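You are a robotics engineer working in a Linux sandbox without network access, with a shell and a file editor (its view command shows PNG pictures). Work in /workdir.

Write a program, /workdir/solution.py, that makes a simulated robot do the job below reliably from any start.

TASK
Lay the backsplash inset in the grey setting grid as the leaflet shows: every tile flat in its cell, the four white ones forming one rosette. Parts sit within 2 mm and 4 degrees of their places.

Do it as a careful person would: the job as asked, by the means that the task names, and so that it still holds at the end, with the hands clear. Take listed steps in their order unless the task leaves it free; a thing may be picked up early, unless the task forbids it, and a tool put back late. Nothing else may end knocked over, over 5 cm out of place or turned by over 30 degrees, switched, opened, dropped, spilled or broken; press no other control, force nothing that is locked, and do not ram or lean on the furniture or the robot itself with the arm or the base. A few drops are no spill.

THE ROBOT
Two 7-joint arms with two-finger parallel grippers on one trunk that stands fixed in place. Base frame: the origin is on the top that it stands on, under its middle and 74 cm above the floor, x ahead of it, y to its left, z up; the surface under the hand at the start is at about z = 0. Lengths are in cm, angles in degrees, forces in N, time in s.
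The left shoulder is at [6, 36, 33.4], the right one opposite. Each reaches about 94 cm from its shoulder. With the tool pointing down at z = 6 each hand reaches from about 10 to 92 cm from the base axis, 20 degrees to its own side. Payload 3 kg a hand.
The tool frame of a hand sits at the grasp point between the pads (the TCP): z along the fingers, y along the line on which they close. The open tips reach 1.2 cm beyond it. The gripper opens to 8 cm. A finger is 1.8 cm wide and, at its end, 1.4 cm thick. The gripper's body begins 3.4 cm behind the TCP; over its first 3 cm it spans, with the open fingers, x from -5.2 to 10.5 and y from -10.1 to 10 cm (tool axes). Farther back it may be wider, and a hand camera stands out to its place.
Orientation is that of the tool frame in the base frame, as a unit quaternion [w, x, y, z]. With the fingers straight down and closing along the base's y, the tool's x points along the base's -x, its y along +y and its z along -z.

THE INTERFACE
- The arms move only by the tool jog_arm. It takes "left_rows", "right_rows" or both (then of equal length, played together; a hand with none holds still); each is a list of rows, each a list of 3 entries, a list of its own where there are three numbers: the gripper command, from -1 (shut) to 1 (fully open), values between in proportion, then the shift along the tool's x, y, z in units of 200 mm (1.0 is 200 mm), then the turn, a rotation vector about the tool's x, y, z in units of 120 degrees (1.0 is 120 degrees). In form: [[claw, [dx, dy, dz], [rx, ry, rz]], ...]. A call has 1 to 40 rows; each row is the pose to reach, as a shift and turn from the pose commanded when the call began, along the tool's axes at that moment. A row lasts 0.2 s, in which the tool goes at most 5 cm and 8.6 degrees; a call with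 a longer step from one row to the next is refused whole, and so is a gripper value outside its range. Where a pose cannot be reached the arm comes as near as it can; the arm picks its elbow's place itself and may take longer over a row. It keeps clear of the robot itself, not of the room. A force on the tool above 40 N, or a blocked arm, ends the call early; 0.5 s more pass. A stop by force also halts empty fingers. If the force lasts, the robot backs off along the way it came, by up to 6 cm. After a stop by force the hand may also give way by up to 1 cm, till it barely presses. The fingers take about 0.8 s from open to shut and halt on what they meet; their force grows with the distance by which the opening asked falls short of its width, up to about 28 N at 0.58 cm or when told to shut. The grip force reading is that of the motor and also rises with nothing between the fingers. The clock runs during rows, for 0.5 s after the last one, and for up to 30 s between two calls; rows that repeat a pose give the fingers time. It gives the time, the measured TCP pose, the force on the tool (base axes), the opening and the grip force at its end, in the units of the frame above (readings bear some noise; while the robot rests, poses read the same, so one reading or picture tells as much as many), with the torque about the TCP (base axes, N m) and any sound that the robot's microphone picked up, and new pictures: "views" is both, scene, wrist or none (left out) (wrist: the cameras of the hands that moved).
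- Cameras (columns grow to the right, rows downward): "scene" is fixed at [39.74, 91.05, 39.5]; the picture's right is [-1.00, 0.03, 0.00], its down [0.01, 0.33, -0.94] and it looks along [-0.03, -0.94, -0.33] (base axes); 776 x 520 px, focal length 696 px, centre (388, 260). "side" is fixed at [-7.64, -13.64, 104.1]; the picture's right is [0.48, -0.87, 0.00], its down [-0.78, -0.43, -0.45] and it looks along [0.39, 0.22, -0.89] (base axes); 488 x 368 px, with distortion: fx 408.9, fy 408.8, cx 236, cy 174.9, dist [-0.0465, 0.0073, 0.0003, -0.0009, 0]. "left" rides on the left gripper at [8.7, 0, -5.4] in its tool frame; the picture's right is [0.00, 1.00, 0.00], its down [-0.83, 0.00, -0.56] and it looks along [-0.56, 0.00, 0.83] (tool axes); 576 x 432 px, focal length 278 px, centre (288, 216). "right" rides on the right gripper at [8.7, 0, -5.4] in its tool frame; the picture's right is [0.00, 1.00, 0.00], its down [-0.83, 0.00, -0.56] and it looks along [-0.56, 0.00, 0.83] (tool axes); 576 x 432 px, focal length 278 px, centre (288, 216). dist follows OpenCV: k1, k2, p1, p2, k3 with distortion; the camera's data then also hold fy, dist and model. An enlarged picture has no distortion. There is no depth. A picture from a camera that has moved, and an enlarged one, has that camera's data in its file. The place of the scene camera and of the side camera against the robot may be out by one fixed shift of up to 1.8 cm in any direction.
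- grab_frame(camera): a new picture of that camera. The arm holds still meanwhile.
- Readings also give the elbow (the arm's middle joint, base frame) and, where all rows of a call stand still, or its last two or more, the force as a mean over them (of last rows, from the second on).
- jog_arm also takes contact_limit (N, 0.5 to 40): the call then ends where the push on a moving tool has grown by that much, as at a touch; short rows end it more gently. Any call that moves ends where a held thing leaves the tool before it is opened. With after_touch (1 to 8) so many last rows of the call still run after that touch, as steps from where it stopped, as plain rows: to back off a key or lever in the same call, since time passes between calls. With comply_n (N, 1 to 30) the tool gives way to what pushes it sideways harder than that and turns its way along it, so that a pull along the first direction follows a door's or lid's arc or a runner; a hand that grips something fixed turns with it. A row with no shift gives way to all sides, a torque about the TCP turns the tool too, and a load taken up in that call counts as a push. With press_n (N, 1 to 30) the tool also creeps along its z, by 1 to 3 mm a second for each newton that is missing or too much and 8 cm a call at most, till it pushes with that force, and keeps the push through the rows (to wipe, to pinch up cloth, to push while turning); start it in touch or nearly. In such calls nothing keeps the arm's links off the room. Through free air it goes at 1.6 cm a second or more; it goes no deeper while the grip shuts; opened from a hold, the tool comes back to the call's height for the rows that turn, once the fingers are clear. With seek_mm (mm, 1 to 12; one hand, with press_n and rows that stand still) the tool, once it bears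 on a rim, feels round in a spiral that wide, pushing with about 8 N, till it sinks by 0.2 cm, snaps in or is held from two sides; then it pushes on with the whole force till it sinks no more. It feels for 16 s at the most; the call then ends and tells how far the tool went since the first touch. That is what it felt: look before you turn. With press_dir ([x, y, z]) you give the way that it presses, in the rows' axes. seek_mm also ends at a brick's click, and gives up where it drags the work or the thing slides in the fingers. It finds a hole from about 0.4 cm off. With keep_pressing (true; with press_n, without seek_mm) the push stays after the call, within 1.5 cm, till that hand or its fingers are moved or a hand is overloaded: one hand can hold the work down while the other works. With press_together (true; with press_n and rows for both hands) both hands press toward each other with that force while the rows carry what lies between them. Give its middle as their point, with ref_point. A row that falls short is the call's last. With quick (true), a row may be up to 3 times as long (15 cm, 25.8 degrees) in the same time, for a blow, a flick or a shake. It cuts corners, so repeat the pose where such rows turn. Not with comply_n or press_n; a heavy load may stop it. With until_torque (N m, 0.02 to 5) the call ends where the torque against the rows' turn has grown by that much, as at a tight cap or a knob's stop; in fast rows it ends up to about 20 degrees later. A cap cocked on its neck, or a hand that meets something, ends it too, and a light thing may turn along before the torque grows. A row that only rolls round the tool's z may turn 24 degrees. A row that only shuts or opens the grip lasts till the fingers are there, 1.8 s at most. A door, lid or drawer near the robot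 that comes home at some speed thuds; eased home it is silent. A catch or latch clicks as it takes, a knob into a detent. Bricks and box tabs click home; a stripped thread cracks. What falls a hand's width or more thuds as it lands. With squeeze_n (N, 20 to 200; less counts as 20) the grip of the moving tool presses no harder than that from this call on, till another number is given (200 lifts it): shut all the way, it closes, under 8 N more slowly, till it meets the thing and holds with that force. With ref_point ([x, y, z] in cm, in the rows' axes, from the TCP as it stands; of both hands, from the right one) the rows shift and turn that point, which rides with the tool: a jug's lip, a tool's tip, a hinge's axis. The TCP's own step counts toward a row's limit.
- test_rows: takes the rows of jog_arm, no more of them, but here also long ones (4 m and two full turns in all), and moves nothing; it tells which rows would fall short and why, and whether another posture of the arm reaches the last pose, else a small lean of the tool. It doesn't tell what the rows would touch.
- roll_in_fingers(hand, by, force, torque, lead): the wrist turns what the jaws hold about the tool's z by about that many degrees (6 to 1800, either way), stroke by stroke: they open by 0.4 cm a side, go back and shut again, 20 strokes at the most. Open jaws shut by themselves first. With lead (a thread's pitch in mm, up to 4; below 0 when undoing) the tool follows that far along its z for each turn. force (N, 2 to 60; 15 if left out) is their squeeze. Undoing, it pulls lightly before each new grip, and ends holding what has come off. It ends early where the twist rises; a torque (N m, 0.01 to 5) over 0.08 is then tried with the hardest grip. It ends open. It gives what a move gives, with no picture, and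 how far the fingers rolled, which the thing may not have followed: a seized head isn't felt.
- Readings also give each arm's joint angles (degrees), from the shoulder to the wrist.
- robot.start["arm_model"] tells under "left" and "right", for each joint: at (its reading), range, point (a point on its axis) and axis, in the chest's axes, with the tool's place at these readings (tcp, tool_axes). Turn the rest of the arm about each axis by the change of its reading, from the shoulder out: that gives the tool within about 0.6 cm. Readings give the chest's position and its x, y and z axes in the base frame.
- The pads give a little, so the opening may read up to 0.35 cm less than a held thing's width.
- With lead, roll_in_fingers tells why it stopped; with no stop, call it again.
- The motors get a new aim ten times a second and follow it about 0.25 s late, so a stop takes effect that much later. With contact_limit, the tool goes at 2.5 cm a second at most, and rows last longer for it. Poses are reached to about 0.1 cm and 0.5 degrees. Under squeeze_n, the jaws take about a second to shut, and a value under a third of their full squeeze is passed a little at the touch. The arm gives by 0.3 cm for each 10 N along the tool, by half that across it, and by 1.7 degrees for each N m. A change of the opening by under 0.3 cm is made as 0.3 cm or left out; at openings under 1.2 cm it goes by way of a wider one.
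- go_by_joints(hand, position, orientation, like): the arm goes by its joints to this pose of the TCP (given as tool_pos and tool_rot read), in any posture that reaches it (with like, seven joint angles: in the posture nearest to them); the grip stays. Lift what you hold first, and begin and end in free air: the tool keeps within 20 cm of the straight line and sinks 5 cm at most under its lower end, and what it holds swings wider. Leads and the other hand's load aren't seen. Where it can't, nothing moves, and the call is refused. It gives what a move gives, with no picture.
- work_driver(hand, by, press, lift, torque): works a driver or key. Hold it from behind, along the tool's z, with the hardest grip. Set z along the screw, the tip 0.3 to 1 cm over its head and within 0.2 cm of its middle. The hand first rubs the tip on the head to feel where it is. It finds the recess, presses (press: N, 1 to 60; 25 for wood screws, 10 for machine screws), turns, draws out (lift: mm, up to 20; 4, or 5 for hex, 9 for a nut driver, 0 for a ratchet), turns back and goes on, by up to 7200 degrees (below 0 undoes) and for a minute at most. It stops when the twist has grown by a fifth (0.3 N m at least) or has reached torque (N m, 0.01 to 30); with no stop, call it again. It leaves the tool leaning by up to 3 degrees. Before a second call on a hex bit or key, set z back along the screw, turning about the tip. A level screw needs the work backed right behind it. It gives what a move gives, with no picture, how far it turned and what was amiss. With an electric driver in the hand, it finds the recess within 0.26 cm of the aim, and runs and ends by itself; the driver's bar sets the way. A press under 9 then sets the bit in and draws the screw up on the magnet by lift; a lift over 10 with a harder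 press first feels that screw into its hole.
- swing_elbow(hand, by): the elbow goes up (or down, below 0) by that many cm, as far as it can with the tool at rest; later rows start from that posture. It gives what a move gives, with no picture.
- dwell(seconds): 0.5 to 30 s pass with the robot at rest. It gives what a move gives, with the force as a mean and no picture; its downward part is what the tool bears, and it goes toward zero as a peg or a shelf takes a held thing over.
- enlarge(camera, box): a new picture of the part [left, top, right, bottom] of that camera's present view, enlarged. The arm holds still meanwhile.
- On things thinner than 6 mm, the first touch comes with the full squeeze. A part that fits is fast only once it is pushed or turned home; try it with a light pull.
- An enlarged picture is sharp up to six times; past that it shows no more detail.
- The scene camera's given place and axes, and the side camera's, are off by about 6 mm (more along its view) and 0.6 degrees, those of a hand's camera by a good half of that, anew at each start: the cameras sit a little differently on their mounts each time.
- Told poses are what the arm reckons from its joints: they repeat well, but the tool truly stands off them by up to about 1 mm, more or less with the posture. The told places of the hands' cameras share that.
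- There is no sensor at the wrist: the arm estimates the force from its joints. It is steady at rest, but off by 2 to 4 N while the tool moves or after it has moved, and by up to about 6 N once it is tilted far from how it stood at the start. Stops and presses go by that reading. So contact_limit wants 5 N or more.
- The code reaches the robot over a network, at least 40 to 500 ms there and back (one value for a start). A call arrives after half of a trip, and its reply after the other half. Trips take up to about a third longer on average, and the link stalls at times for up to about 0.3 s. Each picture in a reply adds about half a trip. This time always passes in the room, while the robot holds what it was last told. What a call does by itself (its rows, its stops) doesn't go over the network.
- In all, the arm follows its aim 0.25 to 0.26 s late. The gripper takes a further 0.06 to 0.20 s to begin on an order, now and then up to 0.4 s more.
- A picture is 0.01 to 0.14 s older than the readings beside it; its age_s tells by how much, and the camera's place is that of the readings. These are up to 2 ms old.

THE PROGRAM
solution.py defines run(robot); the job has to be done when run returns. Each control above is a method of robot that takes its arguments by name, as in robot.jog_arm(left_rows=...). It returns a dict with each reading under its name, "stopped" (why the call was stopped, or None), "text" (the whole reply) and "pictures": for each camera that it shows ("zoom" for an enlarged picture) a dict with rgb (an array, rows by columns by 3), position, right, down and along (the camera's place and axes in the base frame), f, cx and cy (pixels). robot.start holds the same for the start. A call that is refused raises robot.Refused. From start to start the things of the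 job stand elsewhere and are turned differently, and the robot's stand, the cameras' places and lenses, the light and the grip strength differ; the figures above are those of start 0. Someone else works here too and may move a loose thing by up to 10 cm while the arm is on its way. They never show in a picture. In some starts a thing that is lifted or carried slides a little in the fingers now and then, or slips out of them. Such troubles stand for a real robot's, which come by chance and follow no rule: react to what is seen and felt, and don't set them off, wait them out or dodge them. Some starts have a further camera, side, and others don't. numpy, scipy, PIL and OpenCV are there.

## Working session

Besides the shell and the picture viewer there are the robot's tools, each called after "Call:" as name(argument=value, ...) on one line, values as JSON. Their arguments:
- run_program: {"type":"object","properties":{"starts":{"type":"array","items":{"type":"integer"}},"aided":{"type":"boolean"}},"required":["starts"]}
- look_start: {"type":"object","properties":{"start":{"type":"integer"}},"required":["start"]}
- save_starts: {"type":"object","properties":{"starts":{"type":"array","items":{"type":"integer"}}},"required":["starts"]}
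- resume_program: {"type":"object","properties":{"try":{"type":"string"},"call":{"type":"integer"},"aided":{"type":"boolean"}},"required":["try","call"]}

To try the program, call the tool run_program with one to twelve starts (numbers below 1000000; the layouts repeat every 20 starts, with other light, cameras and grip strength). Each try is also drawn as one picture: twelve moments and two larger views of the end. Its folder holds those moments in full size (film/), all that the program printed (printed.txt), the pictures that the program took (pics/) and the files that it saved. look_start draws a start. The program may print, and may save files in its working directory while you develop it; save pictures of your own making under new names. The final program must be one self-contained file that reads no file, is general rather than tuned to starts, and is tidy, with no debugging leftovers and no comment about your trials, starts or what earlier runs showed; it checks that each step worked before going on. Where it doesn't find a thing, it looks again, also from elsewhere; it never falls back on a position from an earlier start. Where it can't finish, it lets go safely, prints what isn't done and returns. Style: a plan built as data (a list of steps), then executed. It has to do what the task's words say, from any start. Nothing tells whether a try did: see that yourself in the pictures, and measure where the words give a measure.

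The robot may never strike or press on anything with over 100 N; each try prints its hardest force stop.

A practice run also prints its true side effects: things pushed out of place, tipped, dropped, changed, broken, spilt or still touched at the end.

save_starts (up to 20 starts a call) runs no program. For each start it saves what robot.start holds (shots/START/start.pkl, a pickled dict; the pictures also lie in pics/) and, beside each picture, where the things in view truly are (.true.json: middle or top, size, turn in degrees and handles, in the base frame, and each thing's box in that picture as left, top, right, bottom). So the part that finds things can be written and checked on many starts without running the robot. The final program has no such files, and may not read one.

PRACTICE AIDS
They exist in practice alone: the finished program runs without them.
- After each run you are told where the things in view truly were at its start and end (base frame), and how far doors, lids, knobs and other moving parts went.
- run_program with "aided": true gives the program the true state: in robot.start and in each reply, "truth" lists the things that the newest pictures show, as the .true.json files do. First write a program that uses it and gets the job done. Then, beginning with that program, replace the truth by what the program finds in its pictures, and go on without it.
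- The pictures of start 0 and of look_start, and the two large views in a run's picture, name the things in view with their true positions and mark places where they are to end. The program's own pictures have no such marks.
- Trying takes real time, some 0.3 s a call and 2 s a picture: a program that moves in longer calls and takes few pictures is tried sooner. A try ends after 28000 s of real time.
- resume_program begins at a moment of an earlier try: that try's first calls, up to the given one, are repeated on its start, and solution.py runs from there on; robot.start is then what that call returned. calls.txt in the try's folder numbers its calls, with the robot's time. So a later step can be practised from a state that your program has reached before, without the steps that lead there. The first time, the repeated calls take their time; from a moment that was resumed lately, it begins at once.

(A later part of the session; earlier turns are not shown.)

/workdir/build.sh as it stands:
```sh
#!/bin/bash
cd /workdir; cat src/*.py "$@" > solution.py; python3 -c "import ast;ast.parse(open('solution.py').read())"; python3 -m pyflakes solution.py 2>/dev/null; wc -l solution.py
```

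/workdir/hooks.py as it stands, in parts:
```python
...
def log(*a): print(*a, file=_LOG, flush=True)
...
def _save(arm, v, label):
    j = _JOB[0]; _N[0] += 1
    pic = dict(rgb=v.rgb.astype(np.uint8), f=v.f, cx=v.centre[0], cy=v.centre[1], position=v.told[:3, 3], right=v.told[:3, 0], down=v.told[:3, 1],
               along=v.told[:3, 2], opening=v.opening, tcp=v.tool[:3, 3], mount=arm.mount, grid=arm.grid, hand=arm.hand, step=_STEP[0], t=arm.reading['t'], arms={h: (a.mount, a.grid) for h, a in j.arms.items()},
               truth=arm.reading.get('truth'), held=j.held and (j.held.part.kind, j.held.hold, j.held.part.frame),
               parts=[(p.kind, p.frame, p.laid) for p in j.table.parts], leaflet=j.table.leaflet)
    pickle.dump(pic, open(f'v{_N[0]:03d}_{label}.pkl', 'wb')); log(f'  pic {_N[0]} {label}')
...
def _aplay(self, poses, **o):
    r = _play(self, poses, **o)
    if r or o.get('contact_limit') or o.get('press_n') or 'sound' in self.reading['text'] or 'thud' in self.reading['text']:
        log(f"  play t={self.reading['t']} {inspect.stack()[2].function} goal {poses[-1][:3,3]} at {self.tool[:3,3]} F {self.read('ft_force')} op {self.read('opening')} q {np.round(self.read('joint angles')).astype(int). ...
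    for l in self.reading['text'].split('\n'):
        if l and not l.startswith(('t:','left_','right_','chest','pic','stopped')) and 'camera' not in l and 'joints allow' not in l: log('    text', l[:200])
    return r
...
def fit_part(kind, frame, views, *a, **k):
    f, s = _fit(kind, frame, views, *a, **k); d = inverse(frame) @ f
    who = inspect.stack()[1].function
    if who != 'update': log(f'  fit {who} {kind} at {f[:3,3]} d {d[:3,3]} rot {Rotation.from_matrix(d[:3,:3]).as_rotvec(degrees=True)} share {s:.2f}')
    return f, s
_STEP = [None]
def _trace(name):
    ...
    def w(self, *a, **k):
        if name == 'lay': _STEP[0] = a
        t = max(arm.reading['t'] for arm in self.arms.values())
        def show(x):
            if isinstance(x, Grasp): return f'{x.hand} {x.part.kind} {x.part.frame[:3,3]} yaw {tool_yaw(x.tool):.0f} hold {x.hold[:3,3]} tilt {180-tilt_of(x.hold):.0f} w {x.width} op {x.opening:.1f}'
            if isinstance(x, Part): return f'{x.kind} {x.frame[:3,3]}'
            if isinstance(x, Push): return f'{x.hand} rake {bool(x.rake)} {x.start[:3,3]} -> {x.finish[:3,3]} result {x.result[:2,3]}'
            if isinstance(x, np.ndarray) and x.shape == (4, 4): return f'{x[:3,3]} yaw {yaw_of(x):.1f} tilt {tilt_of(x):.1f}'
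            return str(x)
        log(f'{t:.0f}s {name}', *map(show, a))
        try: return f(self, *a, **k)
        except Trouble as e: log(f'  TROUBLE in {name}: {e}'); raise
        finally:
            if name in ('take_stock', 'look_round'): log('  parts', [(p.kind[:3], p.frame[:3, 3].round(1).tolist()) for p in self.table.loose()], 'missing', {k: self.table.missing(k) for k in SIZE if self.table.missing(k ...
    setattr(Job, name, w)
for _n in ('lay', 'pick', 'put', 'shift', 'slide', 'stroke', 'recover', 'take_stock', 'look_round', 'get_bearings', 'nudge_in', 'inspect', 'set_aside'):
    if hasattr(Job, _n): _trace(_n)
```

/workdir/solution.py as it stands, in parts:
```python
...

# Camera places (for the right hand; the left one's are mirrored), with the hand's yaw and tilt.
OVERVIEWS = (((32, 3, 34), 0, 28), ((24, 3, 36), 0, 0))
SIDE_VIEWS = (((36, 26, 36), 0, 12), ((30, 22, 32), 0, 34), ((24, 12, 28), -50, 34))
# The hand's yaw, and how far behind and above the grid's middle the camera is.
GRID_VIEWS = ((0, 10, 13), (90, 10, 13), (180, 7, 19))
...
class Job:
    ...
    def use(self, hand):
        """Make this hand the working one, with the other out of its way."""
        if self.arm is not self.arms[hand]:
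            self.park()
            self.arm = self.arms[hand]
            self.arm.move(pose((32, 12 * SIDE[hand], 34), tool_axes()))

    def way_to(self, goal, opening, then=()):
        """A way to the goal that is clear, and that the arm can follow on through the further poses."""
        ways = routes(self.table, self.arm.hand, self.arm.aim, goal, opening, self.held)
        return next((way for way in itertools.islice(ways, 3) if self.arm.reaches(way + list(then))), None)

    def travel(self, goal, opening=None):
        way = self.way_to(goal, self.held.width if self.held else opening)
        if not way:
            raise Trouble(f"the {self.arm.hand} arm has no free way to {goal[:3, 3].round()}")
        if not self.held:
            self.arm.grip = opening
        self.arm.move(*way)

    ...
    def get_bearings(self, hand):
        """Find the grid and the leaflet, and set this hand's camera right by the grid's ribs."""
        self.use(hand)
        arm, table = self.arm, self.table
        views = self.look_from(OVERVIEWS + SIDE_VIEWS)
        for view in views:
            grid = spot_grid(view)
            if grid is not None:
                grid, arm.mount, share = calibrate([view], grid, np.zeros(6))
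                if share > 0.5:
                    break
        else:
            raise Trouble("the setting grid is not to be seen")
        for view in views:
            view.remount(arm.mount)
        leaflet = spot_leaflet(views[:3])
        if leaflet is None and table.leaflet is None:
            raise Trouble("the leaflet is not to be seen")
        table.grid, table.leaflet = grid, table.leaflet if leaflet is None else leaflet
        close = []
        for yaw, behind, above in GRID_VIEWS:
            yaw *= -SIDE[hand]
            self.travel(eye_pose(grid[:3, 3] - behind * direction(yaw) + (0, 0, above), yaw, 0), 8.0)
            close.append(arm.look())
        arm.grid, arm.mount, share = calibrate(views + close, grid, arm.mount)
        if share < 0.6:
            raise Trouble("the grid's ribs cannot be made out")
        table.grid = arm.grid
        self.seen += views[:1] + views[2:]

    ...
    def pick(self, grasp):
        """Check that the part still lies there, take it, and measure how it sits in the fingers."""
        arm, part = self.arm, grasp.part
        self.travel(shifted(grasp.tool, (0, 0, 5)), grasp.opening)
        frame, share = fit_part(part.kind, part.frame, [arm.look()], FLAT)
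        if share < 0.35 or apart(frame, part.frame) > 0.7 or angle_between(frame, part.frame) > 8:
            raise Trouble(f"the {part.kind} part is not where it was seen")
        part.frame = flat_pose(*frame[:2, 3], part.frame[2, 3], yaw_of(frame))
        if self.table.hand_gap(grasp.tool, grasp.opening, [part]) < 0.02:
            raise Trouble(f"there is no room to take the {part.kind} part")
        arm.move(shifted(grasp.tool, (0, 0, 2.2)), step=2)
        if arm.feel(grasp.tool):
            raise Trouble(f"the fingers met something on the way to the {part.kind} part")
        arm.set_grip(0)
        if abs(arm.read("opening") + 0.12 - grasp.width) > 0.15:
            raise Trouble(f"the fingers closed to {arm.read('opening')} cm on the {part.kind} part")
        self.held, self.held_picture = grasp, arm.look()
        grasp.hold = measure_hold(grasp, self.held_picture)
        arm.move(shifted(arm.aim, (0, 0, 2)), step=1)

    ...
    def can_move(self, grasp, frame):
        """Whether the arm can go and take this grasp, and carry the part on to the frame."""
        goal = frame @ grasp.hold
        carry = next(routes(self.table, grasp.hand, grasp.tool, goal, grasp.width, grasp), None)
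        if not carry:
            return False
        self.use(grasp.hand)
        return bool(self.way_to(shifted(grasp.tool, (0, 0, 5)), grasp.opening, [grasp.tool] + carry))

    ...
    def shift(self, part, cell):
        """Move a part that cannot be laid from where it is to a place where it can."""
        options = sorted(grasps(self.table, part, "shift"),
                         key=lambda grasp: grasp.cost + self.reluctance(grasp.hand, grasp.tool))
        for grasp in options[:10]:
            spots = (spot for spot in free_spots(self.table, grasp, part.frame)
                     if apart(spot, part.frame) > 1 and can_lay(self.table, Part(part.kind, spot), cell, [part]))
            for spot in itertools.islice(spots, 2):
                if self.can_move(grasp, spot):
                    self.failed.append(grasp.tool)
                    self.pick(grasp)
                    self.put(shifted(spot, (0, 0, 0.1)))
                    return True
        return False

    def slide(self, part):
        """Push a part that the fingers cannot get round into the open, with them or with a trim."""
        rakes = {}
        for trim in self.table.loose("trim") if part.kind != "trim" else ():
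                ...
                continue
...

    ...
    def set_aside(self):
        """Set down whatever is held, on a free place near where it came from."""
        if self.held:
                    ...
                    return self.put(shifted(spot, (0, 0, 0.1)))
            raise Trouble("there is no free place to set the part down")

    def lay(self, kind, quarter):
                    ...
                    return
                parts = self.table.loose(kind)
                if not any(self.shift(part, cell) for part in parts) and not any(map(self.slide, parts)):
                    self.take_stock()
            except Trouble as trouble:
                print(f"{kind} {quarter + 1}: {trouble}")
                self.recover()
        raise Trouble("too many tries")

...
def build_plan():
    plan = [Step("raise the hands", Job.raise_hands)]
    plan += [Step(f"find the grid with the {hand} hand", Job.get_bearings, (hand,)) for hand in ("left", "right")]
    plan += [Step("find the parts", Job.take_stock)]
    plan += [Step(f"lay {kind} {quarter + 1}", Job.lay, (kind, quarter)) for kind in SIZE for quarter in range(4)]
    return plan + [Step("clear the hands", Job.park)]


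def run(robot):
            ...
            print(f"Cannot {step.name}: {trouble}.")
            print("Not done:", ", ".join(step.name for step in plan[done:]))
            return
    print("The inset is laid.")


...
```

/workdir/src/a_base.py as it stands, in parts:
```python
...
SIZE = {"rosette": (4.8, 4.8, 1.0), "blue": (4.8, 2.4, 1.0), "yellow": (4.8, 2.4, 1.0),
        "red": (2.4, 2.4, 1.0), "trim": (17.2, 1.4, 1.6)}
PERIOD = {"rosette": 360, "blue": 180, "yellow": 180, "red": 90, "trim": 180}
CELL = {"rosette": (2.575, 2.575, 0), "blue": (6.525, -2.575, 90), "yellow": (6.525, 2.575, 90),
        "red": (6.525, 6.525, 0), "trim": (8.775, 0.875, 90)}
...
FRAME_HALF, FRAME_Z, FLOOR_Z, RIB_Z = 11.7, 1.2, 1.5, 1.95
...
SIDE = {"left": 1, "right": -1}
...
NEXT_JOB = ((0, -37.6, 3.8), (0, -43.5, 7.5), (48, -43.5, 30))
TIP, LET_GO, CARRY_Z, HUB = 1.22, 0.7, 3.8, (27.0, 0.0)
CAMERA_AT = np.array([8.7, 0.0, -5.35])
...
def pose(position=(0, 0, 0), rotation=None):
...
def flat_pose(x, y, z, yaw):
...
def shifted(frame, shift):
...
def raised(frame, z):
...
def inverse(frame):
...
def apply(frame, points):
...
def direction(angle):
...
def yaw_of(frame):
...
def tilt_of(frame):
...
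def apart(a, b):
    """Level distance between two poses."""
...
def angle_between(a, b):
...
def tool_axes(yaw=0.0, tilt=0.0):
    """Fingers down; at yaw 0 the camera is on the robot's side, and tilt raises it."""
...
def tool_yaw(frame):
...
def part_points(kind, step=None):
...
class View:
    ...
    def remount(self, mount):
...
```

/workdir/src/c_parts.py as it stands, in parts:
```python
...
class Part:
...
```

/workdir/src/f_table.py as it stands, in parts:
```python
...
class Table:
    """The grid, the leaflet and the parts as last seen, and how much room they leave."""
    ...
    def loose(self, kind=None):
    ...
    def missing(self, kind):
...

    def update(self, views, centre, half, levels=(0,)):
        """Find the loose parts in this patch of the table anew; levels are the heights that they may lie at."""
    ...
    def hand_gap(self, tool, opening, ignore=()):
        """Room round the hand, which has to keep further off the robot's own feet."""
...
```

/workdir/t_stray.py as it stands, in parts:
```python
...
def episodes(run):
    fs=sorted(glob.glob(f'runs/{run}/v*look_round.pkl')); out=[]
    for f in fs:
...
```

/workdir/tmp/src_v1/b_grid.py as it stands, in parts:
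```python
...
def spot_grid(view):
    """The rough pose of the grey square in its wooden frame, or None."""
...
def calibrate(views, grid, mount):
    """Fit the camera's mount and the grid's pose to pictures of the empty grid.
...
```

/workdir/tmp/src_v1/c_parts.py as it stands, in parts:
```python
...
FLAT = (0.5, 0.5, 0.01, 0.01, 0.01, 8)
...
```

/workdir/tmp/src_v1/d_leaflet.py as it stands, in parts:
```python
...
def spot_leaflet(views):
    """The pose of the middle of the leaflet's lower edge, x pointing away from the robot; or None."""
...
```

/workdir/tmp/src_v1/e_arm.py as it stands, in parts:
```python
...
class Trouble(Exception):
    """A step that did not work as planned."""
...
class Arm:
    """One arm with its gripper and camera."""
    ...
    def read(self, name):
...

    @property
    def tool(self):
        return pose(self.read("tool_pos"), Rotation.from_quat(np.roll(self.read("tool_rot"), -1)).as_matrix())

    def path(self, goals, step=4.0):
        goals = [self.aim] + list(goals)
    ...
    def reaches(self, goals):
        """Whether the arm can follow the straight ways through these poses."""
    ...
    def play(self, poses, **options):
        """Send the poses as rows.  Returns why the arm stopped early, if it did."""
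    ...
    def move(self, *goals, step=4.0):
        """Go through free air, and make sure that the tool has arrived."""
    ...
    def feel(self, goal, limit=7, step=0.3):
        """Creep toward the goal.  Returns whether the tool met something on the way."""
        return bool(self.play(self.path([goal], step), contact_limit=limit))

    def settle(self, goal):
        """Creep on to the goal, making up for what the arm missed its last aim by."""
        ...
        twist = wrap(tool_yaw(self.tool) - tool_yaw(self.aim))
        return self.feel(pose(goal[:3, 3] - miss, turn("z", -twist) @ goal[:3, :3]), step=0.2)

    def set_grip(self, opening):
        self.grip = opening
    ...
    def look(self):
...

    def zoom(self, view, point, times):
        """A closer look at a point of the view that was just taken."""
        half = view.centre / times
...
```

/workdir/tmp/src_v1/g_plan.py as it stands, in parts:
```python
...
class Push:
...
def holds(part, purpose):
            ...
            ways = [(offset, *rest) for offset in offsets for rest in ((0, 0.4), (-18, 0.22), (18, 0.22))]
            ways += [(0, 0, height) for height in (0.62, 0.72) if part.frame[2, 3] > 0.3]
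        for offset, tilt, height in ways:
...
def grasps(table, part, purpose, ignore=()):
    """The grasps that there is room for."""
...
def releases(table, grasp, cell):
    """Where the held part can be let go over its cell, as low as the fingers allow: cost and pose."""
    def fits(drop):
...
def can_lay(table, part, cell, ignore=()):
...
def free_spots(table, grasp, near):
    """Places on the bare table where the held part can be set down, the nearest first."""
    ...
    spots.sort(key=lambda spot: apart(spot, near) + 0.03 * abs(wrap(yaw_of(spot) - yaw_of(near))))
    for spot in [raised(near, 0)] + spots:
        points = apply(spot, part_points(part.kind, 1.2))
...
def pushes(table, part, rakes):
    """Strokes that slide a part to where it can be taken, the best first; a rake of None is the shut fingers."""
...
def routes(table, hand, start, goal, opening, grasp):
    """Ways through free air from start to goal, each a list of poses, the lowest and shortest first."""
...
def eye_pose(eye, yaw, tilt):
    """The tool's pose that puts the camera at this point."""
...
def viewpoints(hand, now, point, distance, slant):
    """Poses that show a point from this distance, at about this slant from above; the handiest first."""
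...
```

```bash
cd /workdir && python3 - <<'E'
def sub(f,a,b,n=1):
    s=open(f).read(); assert a in s,(f,a); open(f,'w').write(s.replace(a,b,n))
# arm
s=open('src/e_arm.py').read()
s=s[:s.index('\n    def zoom')]
open('src/e_arm.py','w').write(s)
sub('src/e_arm.py','''        return bool(self.play(self.path([goal], step), contact_limit=limit))
''','''        start, way = self.aim[:3, 3], goal[:3, 3] - self.aim[:3, 3]
        stopped = self.play(self.path([goal], step), contact_limit=limit)
        if stopped and "line" in stopped:
            self.aim[:3, 3] = start + way * ((self.aim[:3, 3] - start) @ way) / max(way @ way, 1e-6)
        return bool(stopped)
''')
sub('src/e_arm.py','''    def set_grip(''','''    def drag(self, goal, force=6):
        """Slide level toward the goal while pressing down lightly, and lift off."""
        self.play([self.aim] * 2 + self.path([raised(goal, self.aim[2, 3])], 0.12) + [raised(goal, self.aim[2, 3])] * 3,
                  press_n=force)
        self.aim = raised(self.aim, self.tool[2, 3])
        self.play(self.path([shifted(self.aim, (0, 0, 1.5))], 1))
        self.aim = raised(self.aim, self.tool[2, 3])

    def set_grip(''')
sub('src/g_plan.py','''    for spot in [raised(near, 0)] + spots:''','''    for spot in [flat_pose(*near[:2, 3], 0, yaw_of(near))] + spots:''')
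sub('src/g_plan.py','''if part.frame[2, 3] > 0.3]''','''if part.astray]''')
sub('src/g_plan.py','''    @property
    def load(self):''','''    def above(self, height):
        return self.part.frame @ pose((0, 0, height)) @ self.hold

    @property
    def load(self):''')
sub('src/f_table.py','''    def update(''','''    def filled(self, cell):
        return any(part.laid and apart(part.frame, cell) < 1 for part in self.parts)

    def update(''')
sub('src/a_base.py','''TIP, LET_GO''','''SEATED = 0.13
TIP, LET_GO''')
E
cat > src/h_job.py <<'E'

# ---------------------------------------------------------------- the job

# Camera places (for the right hand; the left one's are mirrored), with the hand's yaw and tilt.
OVERVIEWS = (((32, 3, 34), 0, 28), ((24, 3, 36), 0, 0))
SIDE_VIEWS = (((36, 26, 36), 0, 12), ((30, 22, 32), 0, 34), ((24, 12, 28), -50, 34))
# The hand's yaw, and how far behind and above the grid's middle the camera is.
GRID_VIEWS = ((0, 10, 13), (90, 10, 13), (180, 7, 19))
# Distance and slant of the looks round a point, and the heights that a part may lie at.
CLOSE_VIEWS = ((28, 0), (23, 35), (23, 35), (19, 18))
LEVELS = (0, 1.2, 2.4)
WHOLE_TABLE = (np.array((30, 1)), np.array((29, 43)))
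PATCHES = ((38, 22), (22, 22), (22, -20), (38, -20))
ROUNDS = 16


class Job:
    """The work at the table.  The actions that the plan calls return whether their step is done."""

    def __init__(self, robot):
        self.robot = robot
        self.arms = {hand: Arm(robot, hand) for hand in SIDE}
        self.arm = None
        self.table = Table()
        self.held = None
        self.seen = []
        self.tried = []

    def carry_out(self, step):
        """Work at a step till it is done, putting things right after each trouble."""
        upset = False
        for _ in range(ROUNDS):
            try:
                if upset:
                    self.recover()
                upset = False
                if step.action(self, *step.arguments):
                    return True
            except (Trouble, self.robot.Refused) as trouble:
                print(f"While trying to {step.name}: {trouble}.")
                upset = True
        return False

    def recover(self):
        """Get the hand free, and see how things lie where it was."""
        if self.arm:
            point = self.arm.tool[:3, 3]
            self.free_hand()
            if self.table.parts:
                self.look_round(point)

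    def free_hand(self):
        arm = self.arm
        arm.play([arm.aim] * 3)
        if self.held and arm.read("opening") < 0.8:
            self.table.parts.remove(self.held.part)
            self.held = None
        if self.held:
            self.set_aside()
        else:
            if arm.grip == 0 and arm.read("opening") > 0.5:
                arm.set_grip(min(arm.read("opening") + LET_GO, 8))
            arm.move(shifted(arm.aim, (0, 0, 4)), step=2)

    # Getting about.

    def raise_hands(self):
        for hand, arm in self.arms.items():
            up = shifted(arm.aim, (-2, 0, 6))
            arm.move(up, raised(up, max(up[2, 3], 38)), parking(hand))
        return True

    def park(self):
        """Take the working hand away, empty."""
        if self.held:
            self.free_hand()
        if self.arm:
            self.travel(standby(self.arm.hand), 8.0)
            self.arm.move(parking(self.arm.hand))
            self.arm = None
        return True

    def use(self, hand):
        """Make this hand the working one, with the other out of its way."""
        if self.arm is not self.arms[hand]:
            self.park()
            self.arm = self.arms[hand]
            self.arm.move(standby(hand))

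    def way_to(self, goal, opening, then=()):
        """A way to the goal that is clear, and that the arm can follow on through the further poses."""
        ways = routes(self.table, self.arm.hand, self.arm.aim, goal, opening, self.held)
        return next((way for way in itertools.islice(ways, 3) if self.arm.reaches(way + list(then))), None)

    def travel(self, goal, opening=None):
        way = self.way_to(goal, self.held.width if self.held else opening)
        if not way:
            raise Trouble(f"the {self.arm.hand} arm has no free way to {goal[:3, 3].round()}")
        if not self.held:
            self.arm.grip = opening
        self.arm.move(*way, step=3 if self.held else 4)

    def travel_to_any(self, goals, opening):
        """Go to the first of these poses that the empty hand can get to."""
        for goal in goals:
            way = self.way_to(goal, opening)
            if way:
                self.arm.grip = opening
                return self.arm.move(*way)
        raise Trouble(f"the {self.arm.hand} arm cannot get to where it is needed")

    # Looking.

    def look_from(self, places):
        side = -SIDE[self.arm.hand]
        views = []
        for (x, y, z), yaw, tilt in places:
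            self.arm.grip = 8.0
            self.arm.move(eye_pose((x, y * side, z), yaw * side, tilt))
            views.append(self.arm.look())
        return views

    def look_at(self, point, distance, slant, earlier=()):
        """A view of this point, from another place than the earlier views."""
        tools = [tool for tool in viewpoints(self.arm.hand, self.arm.aim, point, distance, slant)
                 if all(np.linalg.norm(apply(tool, CAMERA_AT) - view.eye) > 0.55 * distance for view in earlier)]
        self.travel_to_any(tools[:14], 8.0)
        return self.arm.look()

    def get_bearings(self, hand):
        """Find the grid and the leaflet, and set this hand's camera right by the grid's ribs."""
        self.use(hand)
        arm, table = self.arm, self.table
        views = self.look_from(OVERVIEWS + SIDE_VIEWS)
        for view in views:
            grid = spot_grid(view)
            if grid is not None:
                grid, arm.mount, share = calibrate([view], grid, np.zeros(6))
                if share > 0.5:
                    break
        else:
            raise Trouble("the setting grid is not to be seen")
        for view in views:
            view.remount(arm.mount)
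        leaflet = spot_leaflet(views[:3])
        if leaflet is None and table.leaflet is None:
            raise Trouble("the leaflet is not to be seen")
        table.grid, table.leaflet = grid, table.leaflet if leaflet is None else leaflet
        close = []
        for yaw, behind, above in GRID_VIEWS:
            yaw *= -SIDE[hand]
            self.travel(eye_pose(grid[:3, 3] - behind * direction(yaw) + (0, 0, above), yaw, 0), 8.0)
            close.append(arm.look())
        arm.grid, arm.mount, share = calibrate(views + close, grid, arm.mount)
        table.grid = arm.grid
        self.seen += views[:1] + views[2:]
        return share > 0.6

    def take_stock(self):
        """Find all loose parts, in the pictures at hand or else in new ones; then look closer for any still missing."""
        if not self.seen:
            for hand in sorted(SIDE, key=lambda hand: self.arms[hand] is not self.arm):
                self.use(hand)
                self.travel(pose((32, 0, 30), tool_axes()), 8.0)
                self.seen += self.look_from(OVERVIEWS[:1] + SIDE_VIEWS)
        views, self.seen = self.seen, []
        self.table.parts = [part for part in self.table.parts if part.laid or part.astray]
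        self.table.update(views, *WHOLE_TABLE)
        for point in (self.table.grid[:2, 3], *PATCHES):
            if self.table.complete or self.search(np.array(point)):
                break
        return True

    def search(self, point):
        """Find the parts near this point anew.  Returns whether all parts are known."""
        views = []
        for distance, slant in CLOSE_VIEWS:
            views.append(self.look_at(np.r_[point[:2], 1], distance, slant, views))
            if len(views) > 1:
                self.table.update(views, point[:2], 21, LEVELS)
                if self.table.complete:
                    return True
        return False

    def look_round(self, point):
        if not self.search(point):
            self.take_stock()

    # Handling.

    def pick(self, grasp):
        """Check that the part still lies there, and close the fingers on it."""
        arm, part, seen = self.arm, grasp.part, grasp.part.frame
        self.tried.append(grasp.tool)
        self.travel(grasp.above(5), grasp.opening)
        frame, share = fit_part(part.kind, seen, [arm.look()], FLAT)
        if apart(frame, seen) > 0.7 or angle_between(frame, seen) > 8 or share < (0.15 if part.astray else 0.35):
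            raise Trouble(f"the {part.kind} part is not where it was seen")
        part.frame = frame
        if apart(frame, seen) > 0.25 and self.table.hand_gap(grasp.tool, grasp.opening, [part]) < 0.02:
            raise Trouble(f"there is no room to take the {part.kind} part")
        arm.move(grasp.above(2.2), step=2)
        if arm.settle(grasp.tool, 0.3):
            if not part.astray or arm.tool[2, 3] > grasp.tool[2, 3] + 0.5:
                raise Trouble(f"the fingers met something on the way to the {part.kind} part")
            arm.play([shifted(arm.aim, (0, 0, 0.15))])
        arm.set_grip(0)
        if not grasp.fits(arm.read("opening")):
            raise Trouble(f"the fingers closed to {arm.read('opening')} cm on the {part.kind} part")
        self.held = grasp

    def carry(self, frame):
        """Bring the held part to just over this pose."""
        arm, grasp = self.arm, self.held
        arm.move(shifted(arm.aim, (0, 0, 2)), step=1)
        self.travel(raised(frame, max(CARRY_Z, frame[2, 3] + 1.5)) @ grasp.hold)

    def put(self, frame):
        """Let the held part down to this pose, or till it touches, and let go."""
        arm, grasp = self.arm, self.held
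        goal = frame @ grasp.hold
        if not arm.feel(shifted(goal, (0, 0, 1.1)), step=0.5) and not arm.settle(shifted(goal, (0, 0, 0.55))):
            arm.settle(goal)
        grasp.part.frame, self.held = frame, None
        arm.set_grip(min(max(grasp.width, arm.read("opening")) + LET_GO, 8))
        arm.move(shifted(arm.aim, (0, 0, 2)), step=1)

    def set_down(self, spot):
        self.carry(spot)
        part = self.held.part
        self.put(shifted(spot, (0, 0, 0.1)))
        part.frame = spot

    def set_aside(self):
        """Set down whatever is held, on a free place near where it came from."""
        if self.held:
            for spot in itertools.islice(free_spots(self.table, self.held, self.held.part.frame), 20):
                if self.way_to(spot @ self.held.hold, self.held.width):
                    return self.set_down(spot)
            raise Trouble("there is no free place to set the part down")

    def can_move(self, grasp, frame):
        """Whether the arm can go and take this grasp, and carry the part on to the frame."""
        goal = frame @ grasp.hold
        carry = next(routes(self.table, grasp.hand, grasp.tool, goal, grasp.width, grasp), None)
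        if not carry:
            return False
        self.use(grasp.hand)
        return bool(self.way_to(grasp.above(5), grasp.opening, [grasp.tool] + carry))

    def tries(self, frame):
        """How often this pose has been tried."""
        return sum(apart(frame, tried) < 1 and angle_between(frame, tried) < 10 for tried in self.tried)

    def reluctance(self, grasp):
        """A cost for changing hands, and for grasps that have been tried before."""
        return 3 * (self.arms[grasp.hand] is not self.arm) + 6 * self.tries(grasp.tool)

    # Getting parts to where they can be taken.

    def shift(self, part):
        """Move a part that cannot be laid from where it is to a place where it can."""
        cell = self.empty_cells(part.kind)[0]
        options = sorted((grasp for grasp in grasps(self.table, part, "shift") if self.tries(grasp.tool) < 3),
                         key=lambda grasp: grasp.cost + self.reluctance(grasp))
        for grasp in options[:10]:
            spots = (spot for spot in free_spots(self.table, grasp, part.frame)
                     if apart(spot, part.frame) > 1 and can_lay(self.table, Part(part.kind, spot), cell, [part]))
            for spot in itertools.islice(spots, 2):
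                if self.can_move(grasp, spot):
                    self.pick(grasp)
                    self.set_down(spot)
                    return True
        return False

    def slide(self, part):
        """Push a part that the fingers cannot get round into the open, with them or with a trim."""
        rakes = {}
        for trim in self.table.loose("trim") if part.kind != "trim" else ():
            for rake in grasps(self.table, trim, "rake"):
                rake.cost += self.reluctance(rake)
                key = (rake.hand, round(rake.hold[2, 0], 2), rake.hold[0, 3] * rake.hold[1, 1] > 0)
                rakes[key] = min(rake, rakes.get(key, rake), key=lambda grasp: grasp.cost)
        for push in itertools.islice(pushes(self.table, part, [None, *rakes.values()]), 25):
            above = shifted(push.start, (0, 0, 3))
            if self.tries(push.start) > 1:
                continue
            self.use(push.hand)
            if push.rake:
                carry = next(routes(self.table, push.hand, push.rake.tool, above, push.rake.width, push.rake), None)
                if not carry or not self.way_to(push.rake.above(5), push.rake.opening,
                                                [push.rake.tool, *carry, push.start, push.finish]):
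                    continue
                self.pick(push.rake)
                self.arm.move(shifted(self.arm.aim, (0, 0, 2)), step=1)
            elif not self.way_to(above, 0, [push.start, push.finish]):
                continue
            self.stroke(push)
            part.frame = push.result
            self.set_aside()
            self.look_round(part.frame[:3, 3])
            return True
        return False

    def stroke(self, push):
        arm = self.arm
        self.travel(shifted(push.start, (0, 0, 3)), 0)
        self.tried.append(push.start)
        if not arm.feel(push.start):
            arm.feel(push.finish, limit=12, step=0.5)
        back = push.start[:3, 3] - push.finish[:3, 3]
        arm.move(shifted(arm.aim, 0.4 * back / np.linalg.norm(back) + (0, 0, 0.4)), shifted(arm.aim, (0, 0, 4)), step=1)

    # Laying.

    def cell(self, kind, quarter, hand=None):
        """A cell's pose, as this hand or the working one has to aim at it."""
        x, y, yaw = CELL[kind]
        grid = self.arms[hand].grid if hand else (self.arm or self.table).grid
        return grid @ flat_pose(0, 0, 0, 90 * quarter) @ flat_pose(x, y, FLOOR_Z, yaw)

    def empty_cells(self, kind):
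        cells = [self.cell(kind, quarter) for quarter in range(4)]
        return [cell for cell in cells if not self.table.filled(cell)]

    def lay(self, kind, quarter):
        """Do the next thing that brings this cell nearer to being filled."""
        cell = self.cell(kind, quarter)
        if self.table.filled(cell):
            return True
        strays = sorted((part for part in self.table.parts if part.astray), key=lambda part: -part.frame[2, 3])
        parts = [part for part in self.table.loose(kind) if not part.astray]
        if not (any(map(self.rescue, strays)) or self.carry_in(parts, quarter)
                or any(map(self.shift, parts)) or any(map(self.slide, parts))):
            self.take_stock()
        return self.table.filled(cell)

    def carry_in(self, parts, quarter):
        """Lay the handiest of these parts in its cell.  Returns whether any could be taken."""
        options, known = [], {}
        for part in parts:
            for grasp in grasps(self.table, part, "lay"):
                key = (grasp.hand, grasp.hold.tobytes())
                if key not in known:
                    known[key] = releases(self.table, grasp, self.cell(part.kind, quarter, grasp.hand))[:3]
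                options += [(grasp.cost + cost + self.reluctance(grasp), grasp, frame)
                            for cost, frame in known[key] if self.tries(grasp.tool) < 3]
        for _, grasp, frame in sorted(options, key=lambda option: option[0])[:16]:
            if self.can_move(grasp, frame):
                self.pick(grasp)
                grasp.hold, clearness = measure_hold(grasp, self.arm.look())
                self.carry(frame)
                self.check_hold(clearness)
                self.put(frame)
                self.confirm(grasp.part, flat_pose(*frame[:2, 3], FLOOR_Z, yaw_of(frame)))
                return True
        return False

    def check_hold(self, clearness):
        """Make sure that the part sits in the fingers as it did when it was taken."""
        grasp, view = self.held, self.arm.look()
        expected = view.tool @ inverse(grasp.hold)
        frame, share = fit_held(grasp.part.kind, expected, view)
        if not grasp.fits(view.opening) or (clearness > 0.6 and (share < 0.25 or apart(frame, expected) > 0.12)):
            raise Trouble(f"the {grasp.part.kind} part has slid in the fingers")

    def touch(self, kind, frame):
        """Let the shut fingers down on a part in the grid.  Returns how much higher it is than a seated one."""
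        arm, seated = self.arm, FLOOR_Z + SIZE[kind][2] + TIP
        over = apply(frame, (0, 0, SIZE[kind][2])) + (0, 0, TIP + 1.3)
        tools = [pose(over, tool_axes(yaw_of(frame) + spin)) for spin in range(0, 360, 180 if kind == "trim" else 90)]
        self.travel_to_any(sorted(tools, key=lambda tool: angle_between(tool, arm.aim)), 0)
        arm.feel(raised(arm.aim, seated - 0.45), 6, 0.15)
        return arm.tool[2, 3] - seated

    def confirm(self, part, cell):
        """Make sure by touch that the part lies flat on the floor of its cell."""
        part.frame, part.laid = cell, False
        if abs(self.touch(part.kind, cell)) > SEATED:
            raise Trouble(f"the {part.kind} part does not lie flat in its cell")
        part.laid = True

    def rescue(self, part):
        """Ease a stray part into the empty cell that it lies at, or else take it back to the table."""
        def distance(cell):
            corners = part_points(part.kind)[::2]
            return np.linalg.norm((apply(cell, corners) - apply(part.frame, corners))[:, :2], axis=1).max()

        cell = min((cell @ flat_pose(0, 0, 0, spin) for cell in self.empty_cells(part.kind)
                    for spin in range(0, 360, PERIOD[part.kind])), key=distance)
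        if (distance(cell) > 1 or self.tries(cell) > 1) and self.shift(part):
            return True
        if distance(cell) > 3.5 or self.tries(cell) > 5:
            return False
        self.tried.append(cell)
        if self.touch(part.kind, part.frame) > SEATED:
            top = apply(part.frame, (0, 0, SIZE[part.kind][2]))
            level = flat_pose(*top[:2], FLOOR_Z, yaw_of(part.frame))
            self.arm.drag(cell @ inverse(level) @ self.arm.aim)
        self.confirm(part, cell)
        return True

    def inspect(self):
        """Look the inset over, feel the parts that look amiss, and fill any cell that turns out empty."""
        for kind, quarter in itertools.product(SIZE, range(4)):
            if not self.lay(kind, quarter):
                return False
        views = []
        for distance, slant in CLOSE_VIEWS[:2]:
            views.append(self.look_at(self.table.grid[:3, 3], distance, slant, views))
        for part in self.table.parts:
            frame, share = fit_part(part.kind, part.frame, views, FLAT, lowest=0.6)
            if share < 0.3 or apart(frame, part.frame) > 0.3:
                self.confirm(part, part.frame)
        return True


def parking(hand):
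    return pose((40, 52 * SIDE[hand], 48), tool_axes())


def standby(hand):
    return pose((32, 12 * SIDE[hand], 34), tool_axes())


def fit_held(kind, frame, view):
    """Fit a part that the fingers have squared and centred, so that it can be off only along the pads."""
    spread = np.r_[np.maximum(0.3 * np.abs(view.tool[:3, 0] @ frame[:3, :3]), 0.01), 0.01, 0.01, 0.01]
    return fit_part(kind, frame, [view], spread, (0.25, 0.12, 0.08))


def measure_hold(grasp, view):
    """The tool's pose in the frame of a part just gripped on the table, and how clearly the picture shows it."""
    square = view.tool @ inverse(grasp.hold)
    along = direction(tool_yaw(view.tool))
    square = flat_pose(*square[:2, 3], 0, yaw_of(square))
    square = shifted(square, along * ((grasp.part.frame - square)[:3, 3] @ along))
    frame, share = fit_held(grasp.part.kind, square, view)
    return inverse(frame if share > 0.3 else square) @ view.tool, share


# ---------------------------------------------------------------- the plan

@dataclass
class Step:
    name: str
    action: object
    arguments: tuple = ()


def build_plan():
    """The steps of the job; the parts go in by kinds, in the order of the leaflet."""
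    return [Step("raise the hands", Job.raise_hands),
            *(Step(f"find the grid with the {hand} hand", Job.get_bearings, (hand,)) for hand in SIDE),
            Step("find the parts", Job.take_stock),
            *(Step(f"lay {kind} {quarter + 1}", Job.lay, (kind, quarter)) for kind in SIZE for quarter in range(4)),
            Step("look the inset over", Job.inspect),
            Step("clear the hands", Job.park)]


def run(robot):
    job, plan = Job(robot), build_plan()
    for done, step in enumerate(plan):
        if not job.carry_out(step):
            job.carry_out(plan[-1])
            print("Not done:", ", ".join(step.name for step in plan[done:-1] or plan[-1:]))
            return
    print("The inset is laid.")
E
python3 - <<'E'
def sub(f,a,b,n=1):
    s=open(f).read(); assert a in s,(f,a); open(f,'w').write(s.replace(a,b,n))
sub('src/e_arm.py','''    def settle(self, goal):''','''    def settle(self, goal, step=0.2):''')
sub('src/e_arm.py','''@ goal[:3, :3]), step=0.2)''','''@ goal[:3, :3]), step=step)''')
sub('src/g_plan.py','''    def above(self''','''    def fits(self, opening):
        """Whether the fingers read as they should when they hold the part."""
        return abs(opening + 0.12 - self.width) < 0.15

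    def above(self''')
sub('src/f_table.py','''    def filled(''','''    @property
    def complete(self):
        return not any(map(self.missing, SIZE))

    def filled(''')
sub('hooks.py',"if l and not l.startswith(('t:',","if l and not l.startswith(('stops so far','t:',")
sub('hooks.py',"'nudge_in', 'inspect', 'set_aside')","'rescue', 'inspect', 'set_aside', 'search', 'touch')")
sub('hooks.py',"        try: return f(self, *a, **k)\n","""        if name == 'search': _PT[0] = a[0]
        try:
            r = f(self, *a, **k)
            if name == 'touch': log(f'  rise {r:.2f}')
            return r
""")
sub('hooks.py',"_STEP = [None]","_STEP = [None]; _PT = [None]")
sub('hooks.py',"step=_STEP[0],","step=_STEP[0], point=_PT[0],")
sub('hooks.py',"if name in ('take_stock', 'look_round'): log('  parts', [(p.kind[:3], p.frame[:3, 3].round(1).tolist()) for p in self.table.loose()], 'missing',","if name in ('take_stock', 'search'): log('  parts', [(p.kind[:3], p.frame[:3, 3].round(1).tolist()) for p in self.table.loose()]); log('  astray', [(p.kind[:3], p.frame[:3, 3].round(1).tolist(), round(yaw_of(p.frame)), round(tilt_of(p.frame))) for p in self.table.parts if p.astray], 'missing',")
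sub('hooks.py',"if who != 'update': log(","if who == 'fit_held': who = inspect.stack()[2].function\n    if who != 'sightings': log(")
sub('t_stray.py',"v*look_round.pkl","v*_search.pkl")
E
./build.sh hooks.py; python3 -c "
exec(open('/workdir/dev.py').read())
print(part_points('red')[::2])"
```

```text
1592 solution.py
[[-1.2 -1.2  0. ]
 [-1.2  1.2  0. ]
 [ 1.2 -1.2  0. ]
 [ 1.2  1.2  0. ]]
```

```bash
cd /workdir && python3 - <<'E'
def sub(f,a,b,n=1):
    s=open(f).read(); assert a in s,(f,a); open(f,'w').write(s.replace(a,b,n))
sub('src/h_job.py','''        parts = [part for part in self.table.loose(kind) if not part.astray]
        if not (any(map(self.rescue, strays)) or self.carry_in(parts, quarter)
                or any(map(self.shift, parts)) or any(map(self.slide, parts))):
            self.take_stock()
''','''        parts = self.table.loose(kind)
        if strays:
            if not any(map(self.rescue, strays)):
                self.look_round(strays[0].frame[:3, 3])
        elif not (self.carry_in(parts, quarter) or any(map(self.shift, parts)) or any(map(self.slide, parts))):
            self.take_stock()
''')
E
cat > drop.py <<'E'

# ---- practice only: let each part go once on its way, to exercise the recovery
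_RNG = np.random.default_rng(int(time.time())); _DROPPED = set()
_travel = Job.travel
def _dtravel(self, goal, opening=None):
    st = [s.function for s in inspect.stack()[1:4]]
    if not (self.held and 'carry_in' in st and _STEP[0] not in _DROPPED): return _travel(self, goal, opening)
    _DROPPED.add(_STEP[0]); arm = self.arm
    way = self.way_to(goal, self.held.width)
    if not way: return _travel(self, goal, opening)
    poses = arm.path(way, 3)
    near = [i for i, p in enumerate(poses) if np.abs(apply(inverse(self.table.grid), p[:3, 3])[:2]).max() < 15]
    at = int(_RNG.choice(near))
    poses = (poses + [poses[-1]] * 3)[:at + 3]
    if len(poses) > 30: arm.play(poses[:-20]); at -= len(poses) - 20; poses = poses[-20:]
    rows = arm.rows(poses); R = rows[arm.hand + '_rows']
    for r in R[at:]: r[0] = min((self.held.width + 1.2) / 4 - 1, 1)
    arm.reading = arm.robot.jog_arm(**rows); arm.aim = poses[-1]
    log('  DROPPED at', poses[at][:3, 3]); arm.play([shifted(arm.aim, (0, 0, 1.5))] * 5)
    raise Trouble('dropped on purpose')
Job.travel = _dtravel
E
./build.sh hooks.py drop.py
```

```text
1615 solution.py
```

Call:
run_program(starts=[0,2], aided=true)

```text
start 0: the program ran to its end; ended at 992 s after 678 calls; force stops 1, the hardest at 43 N; side effects: none; picture: runs/020_start0/film.png
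truly, at the start (base frame, cm): rosette tile middle [13.4, 12.2, 0.5], turned 34.0 degrees; blue border tile middle [21.7, -12.2, 0.5], turned -1.0 degrees; yellow border tile middle [12.0, -11.2, 0.5], turned 27.0 degrees; red corner tile middle [17.1, 38.7, 0.5], turned -94.0 degrees; green pencil trim middle [42.8, 31.3, 0.8], turned -91.0 degrees; rosette tile middle [10.8, 23.6, 0.5], turned -86.0 degrees; blue border tile middle [24.4, -23.9, 0.5], turned -23.0 degrees; yellow border tile middle [14.8, -26.0, 0.5], turned 19.0 degrees; red corner tile middle [20.8, 23.6, 0.5], turned -77.0 degrees; green pencil trim middle [52.5, 23.7, 0.8], turned -67.0 degrees; rosette tile middle [29.6, 22.3, 0.5], turned 157.0 degrees; blue border tile middle [33.3, -18.1, 0.5], turned -1.0 degrees; yellow border tile middle [29.0, -12.0, 0.5], turned 13.0 degrees; red corner tile middle [38.4, 30.1, 0.5], turned -67.0 degrees; green pencil trim middle [40.8, -20.5, 0.8], turned -89.0 degrees; rosette tile middle [22.7, 30.6, 0.5], turned -106.0 degrees
truly, at the end (base frame, cm): rosette tile middle [31.6, 6.3, 2.0], turned -180.0 degrees; blue border tile middle [27.6, 6.3, 2.0], turned -90.0 degrees; yellow border tile middle [12.0, -11.2, 0.5], turned 27.0 degrees; red corner tile middle [17.1, 38.7, 0.5], turned -94.0 degrees; green pencil trim middle [42.8, 31.3, 0.8], turned -91.0 degrees; rosette tile middle [36.8, 1.2, 2.0], turned 0.0 degrees; blue border tile middle [36.8, 10.3, 2.0], turned 0.0 degrees; yellow border tile middle [14.8, -26.0, 0.5], turned 19.0 degrees; red corner tile middle [20.8, 23.6, 0.5], turned -77.0 degrees; green pencil trim middle [52.5, 23.7, 0.8], turned -67.0 degrees; rosette tile middle [36.7, 6.4, 2.0], turned 90.0 degrees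; blue border tile middle [34.8, -11.0, 1.2], turned 51.0 degrees; yellow border tile middle [29.0, -12.1, 0.5], turned 13.0 degrees; red corner tile middle [38.4, 30.1, 0.5], turned -67.0 degrees; green pencil trim middle [40.8, -20.5, 0.8], turned -89.0 degrees; rosette tile middle [31.7, 1.3, 2.0], turned -90.0 degrees
While trying to lay rosette 1: dropped on purpose.
While trying to lay rosette 2: the rosette part is not where it was seen.
While trying to lay rosette 2: dropped on purpose.
While trying to lay rosette 3: dropped on purpose.
While trying to lay rosette 4: dropped on purpose.
While trying to lay blue 1: dropped on purpose.
While trying to lay blue 2: dropped on purpose.
While trying to lay blue 3: dropped on purpose.
While trying to lay blue 4: dropped on purpose.
While trying to lay blue 4: the fingers closed to 0.0 cm on the blue part.
While trying to lay blue 4: the fingers closed to 0.0 cm on the blue part.
While trying to lay blue 4: the fingers closed to 0.0 cm on the blue part.
While trying to lay blue 4: the fingers closed to 0.0 cm on the blue part.
While trying to lay blue 4: the fingers closed to 0.0 cm on the blue part.
While trying to lay blue 4: the fingers closed to 0.0 cm on the blue part.
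While trying to lay blue 4: the fingers closed to 0.0 cm on the blue part.
While trying to lay blue 4: the fingers closed to 0.0 cm on the blue part.
While trying to lay blue 4: the fingers closed to 0.53 cm on the blue part.
While trying to lay blue 4: the fingers closed to 0.0 cm on the blue part.
While trying to lay blue 4: the fingers closed to 0.0 cm on the blue part.
While trying to lay blue 4: the fingers closed to 0.0 cm on the blue part.
While trying to lay blue 4: the fingers closed to 0.0 cm on the blue part.
Not done: lay blue 4, lay yellow 1, lay yellow 2, lay yellow 3, lay yellow 4, lay red 1, lay red 2, lay red 3, lay red 4, lay trim 1, lay trim 2, lay trim 3, lay trim 4, look the inset over

start 2: the program ran to its end; ended at 1331 s after 843 calls; force stops 0; side effects: none; picture: runs/020_start2/film.png
truly, at the start (base frame, cm): rosette tile middle [15.9, 10.6, 0.5], turned -27.0 degrees; blue border tile middle [17.9, -7.3, 0.5], turned 8.0 degrees; yellow border tile middle [22.1, -17.7, 0.5], turned -5.0 degrees; red corner tile middle [16.7, 35.8, 0.5], turned -106.0 degrees; green pencil trim middle [42.6, 28.3, 0.8], turned -91.0 degrees; rosette tile middle [22.7, 21.3, 0.5], turned -65.0 degrees; blue border tile middle [14.5, -20.1, 0.5], turned 35.0 degrees; yellow border tile middle [20.1, -31.6, 0.5], turned -36.0 degrees; red corner tile middle [23.8, 32.5, 0.5], turned -67.0 degrees; green pencil trim middle [54.7, 27.4, 0.8], turned -112.0 degrees; rosette tile middle [31.9, 21.6, 0.5], turned 173.0 degrees; blue border tile middle [33.6, -18.9, 0.5], turned 10.0 degrees; yellow border tile middle [31.8, -13.0, 0.5], turned 20.0 degrees; red corner tile middle [28.3, 32.0, 0.5], turned -80.0 degrees; green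 pencil trim middle [40.4, -20.2, 0.8], turned -84.0 degrees; rosette tile middle [35.5, 30.6, 0.5], turned -97.0 degrees
truly, at the end (base frame, cm): rosette tile middle [31.6, 6.3, 2.0], turned -180.0 degrees; blue border tile middle [27.7, 6.3, 2.0], turned -90.0 degrees; yellow border tile middle [22.1, -17.7, 0.5], turned -5.0 degrees; red corner tile middle [16.7, 35.8, 0.5], turned -106.0 degrees; green pencil trim middle [42.6, 28.3, 0.8], turned -91.0 degrees; rosette tile middle [31.6, 1.2, 2.0], turned -90.0 degrees; blue border tile middle [25.1, -9.9, 1.2], turned -5.0 degrees; yellow border tile middle [20.1, -31.6, 0.5], turned -36.0 degrees; red corner tile middle [23.8, 32.5, 0.5], turned -67.0 degrees; green pencil trim middle [54.7, 27.4, 0.8], turned -112.0 degrees; rosette tile middle [36.8, 6.4, 2.0], turned 90.0 degrees; blue border tile middle [40.8, 1.3, 2.0], turned 90.0 degrees; yellow border tile middle [31.8, -13.0, 0.5], turned 20.0 degrees; red corner tile middle [28.3, 32.0, 0.5], turned -80.0 degrees; green pencil trim middle [40.4, -20.2, 0.8], turned -84.0 degrees; rosette tile middle [36.8, 1.2, 2.0], turned 0.0 degrees
While trying to lay rosette 1: dropped on purpose.
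While trying to lay rosette 2: dropped on purpose.
While trying to lay rosette 2: the right arm stopped: stopped in row 7 (right hand): the held thing left the tool; the commanded pose is now the measured one.
While trying to lay rosette 2: the right arm cannot get to where it is needed.
While trying to lay rosette 3: dropped on purpose.
While trying to lay rosette 4: dropped on purpose.
While trying to lay blue 1: dropped on purpose.
While trying to lay blue 1: the right arm stopped: stopped in row 2 (right hand): the held thing left the tool; the commanded pose is now the measured one.
While trying to lay blue 2: dropped on purpose.
While trying to lay blue 2: the blue part has slid in the fingers.
While trying to lay blue 2: the left arm stopped: stopped in row 2 (left hand): the held thing left the tool; the commanded pose is now the measured one.
While trying to lay blue 3: dropped on purpose.
While trying to lay blue 4: dropped on purpose.
While trying to lay blue 4: the fingers closed to 0.0 cm on the blue part.
While trying to lay blue 4: the fingers closed to 0.0 cm on the blue part.
While trying to lay blue 4: the fingers closed to 0.0 cm on the blue part.
While trying to lay blue 4: the fingers closed to 0.0 cm on the blue part.
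While trying to lay blue 4: the fingers closed to 0.0 cm on the blue part.
While trying to lay blue 4: the fingers closed to 0.0 cm on the blue part.
While trying to lay blue 4: the fingers closed to 0.0 cm on the blue part.
While trying to lay blue 4: the fingers closed to 0.0 cm on the blue part.
While trying to lay blue 4: the fingers closed to 0.0 cm on the blue part.
While trying to lay blue 4: the fingers closed to 2.11 cm on the blue part.
While trying to lay blue 4: the fingers closed to 0.0 cm on the blue part.
While trying to lay blue 4: the fingers closed to 0.0 cm on the blue part.
While trying to lay blue 4: the fingers closed to 0.0 cm on the blue part.
While trying to lay blue 4: the fingers closed to 0.0 cm on the blue part.
Not done: lay blue 4, lay yellow 1, lay yellow 2, lay yellow 3, lay yellow 4, lay red 1, lay red 2, lay red 3, lay red 4, lay trim 1, lay trim 2, lay trim 3, lay trim 4, look the inset over
```

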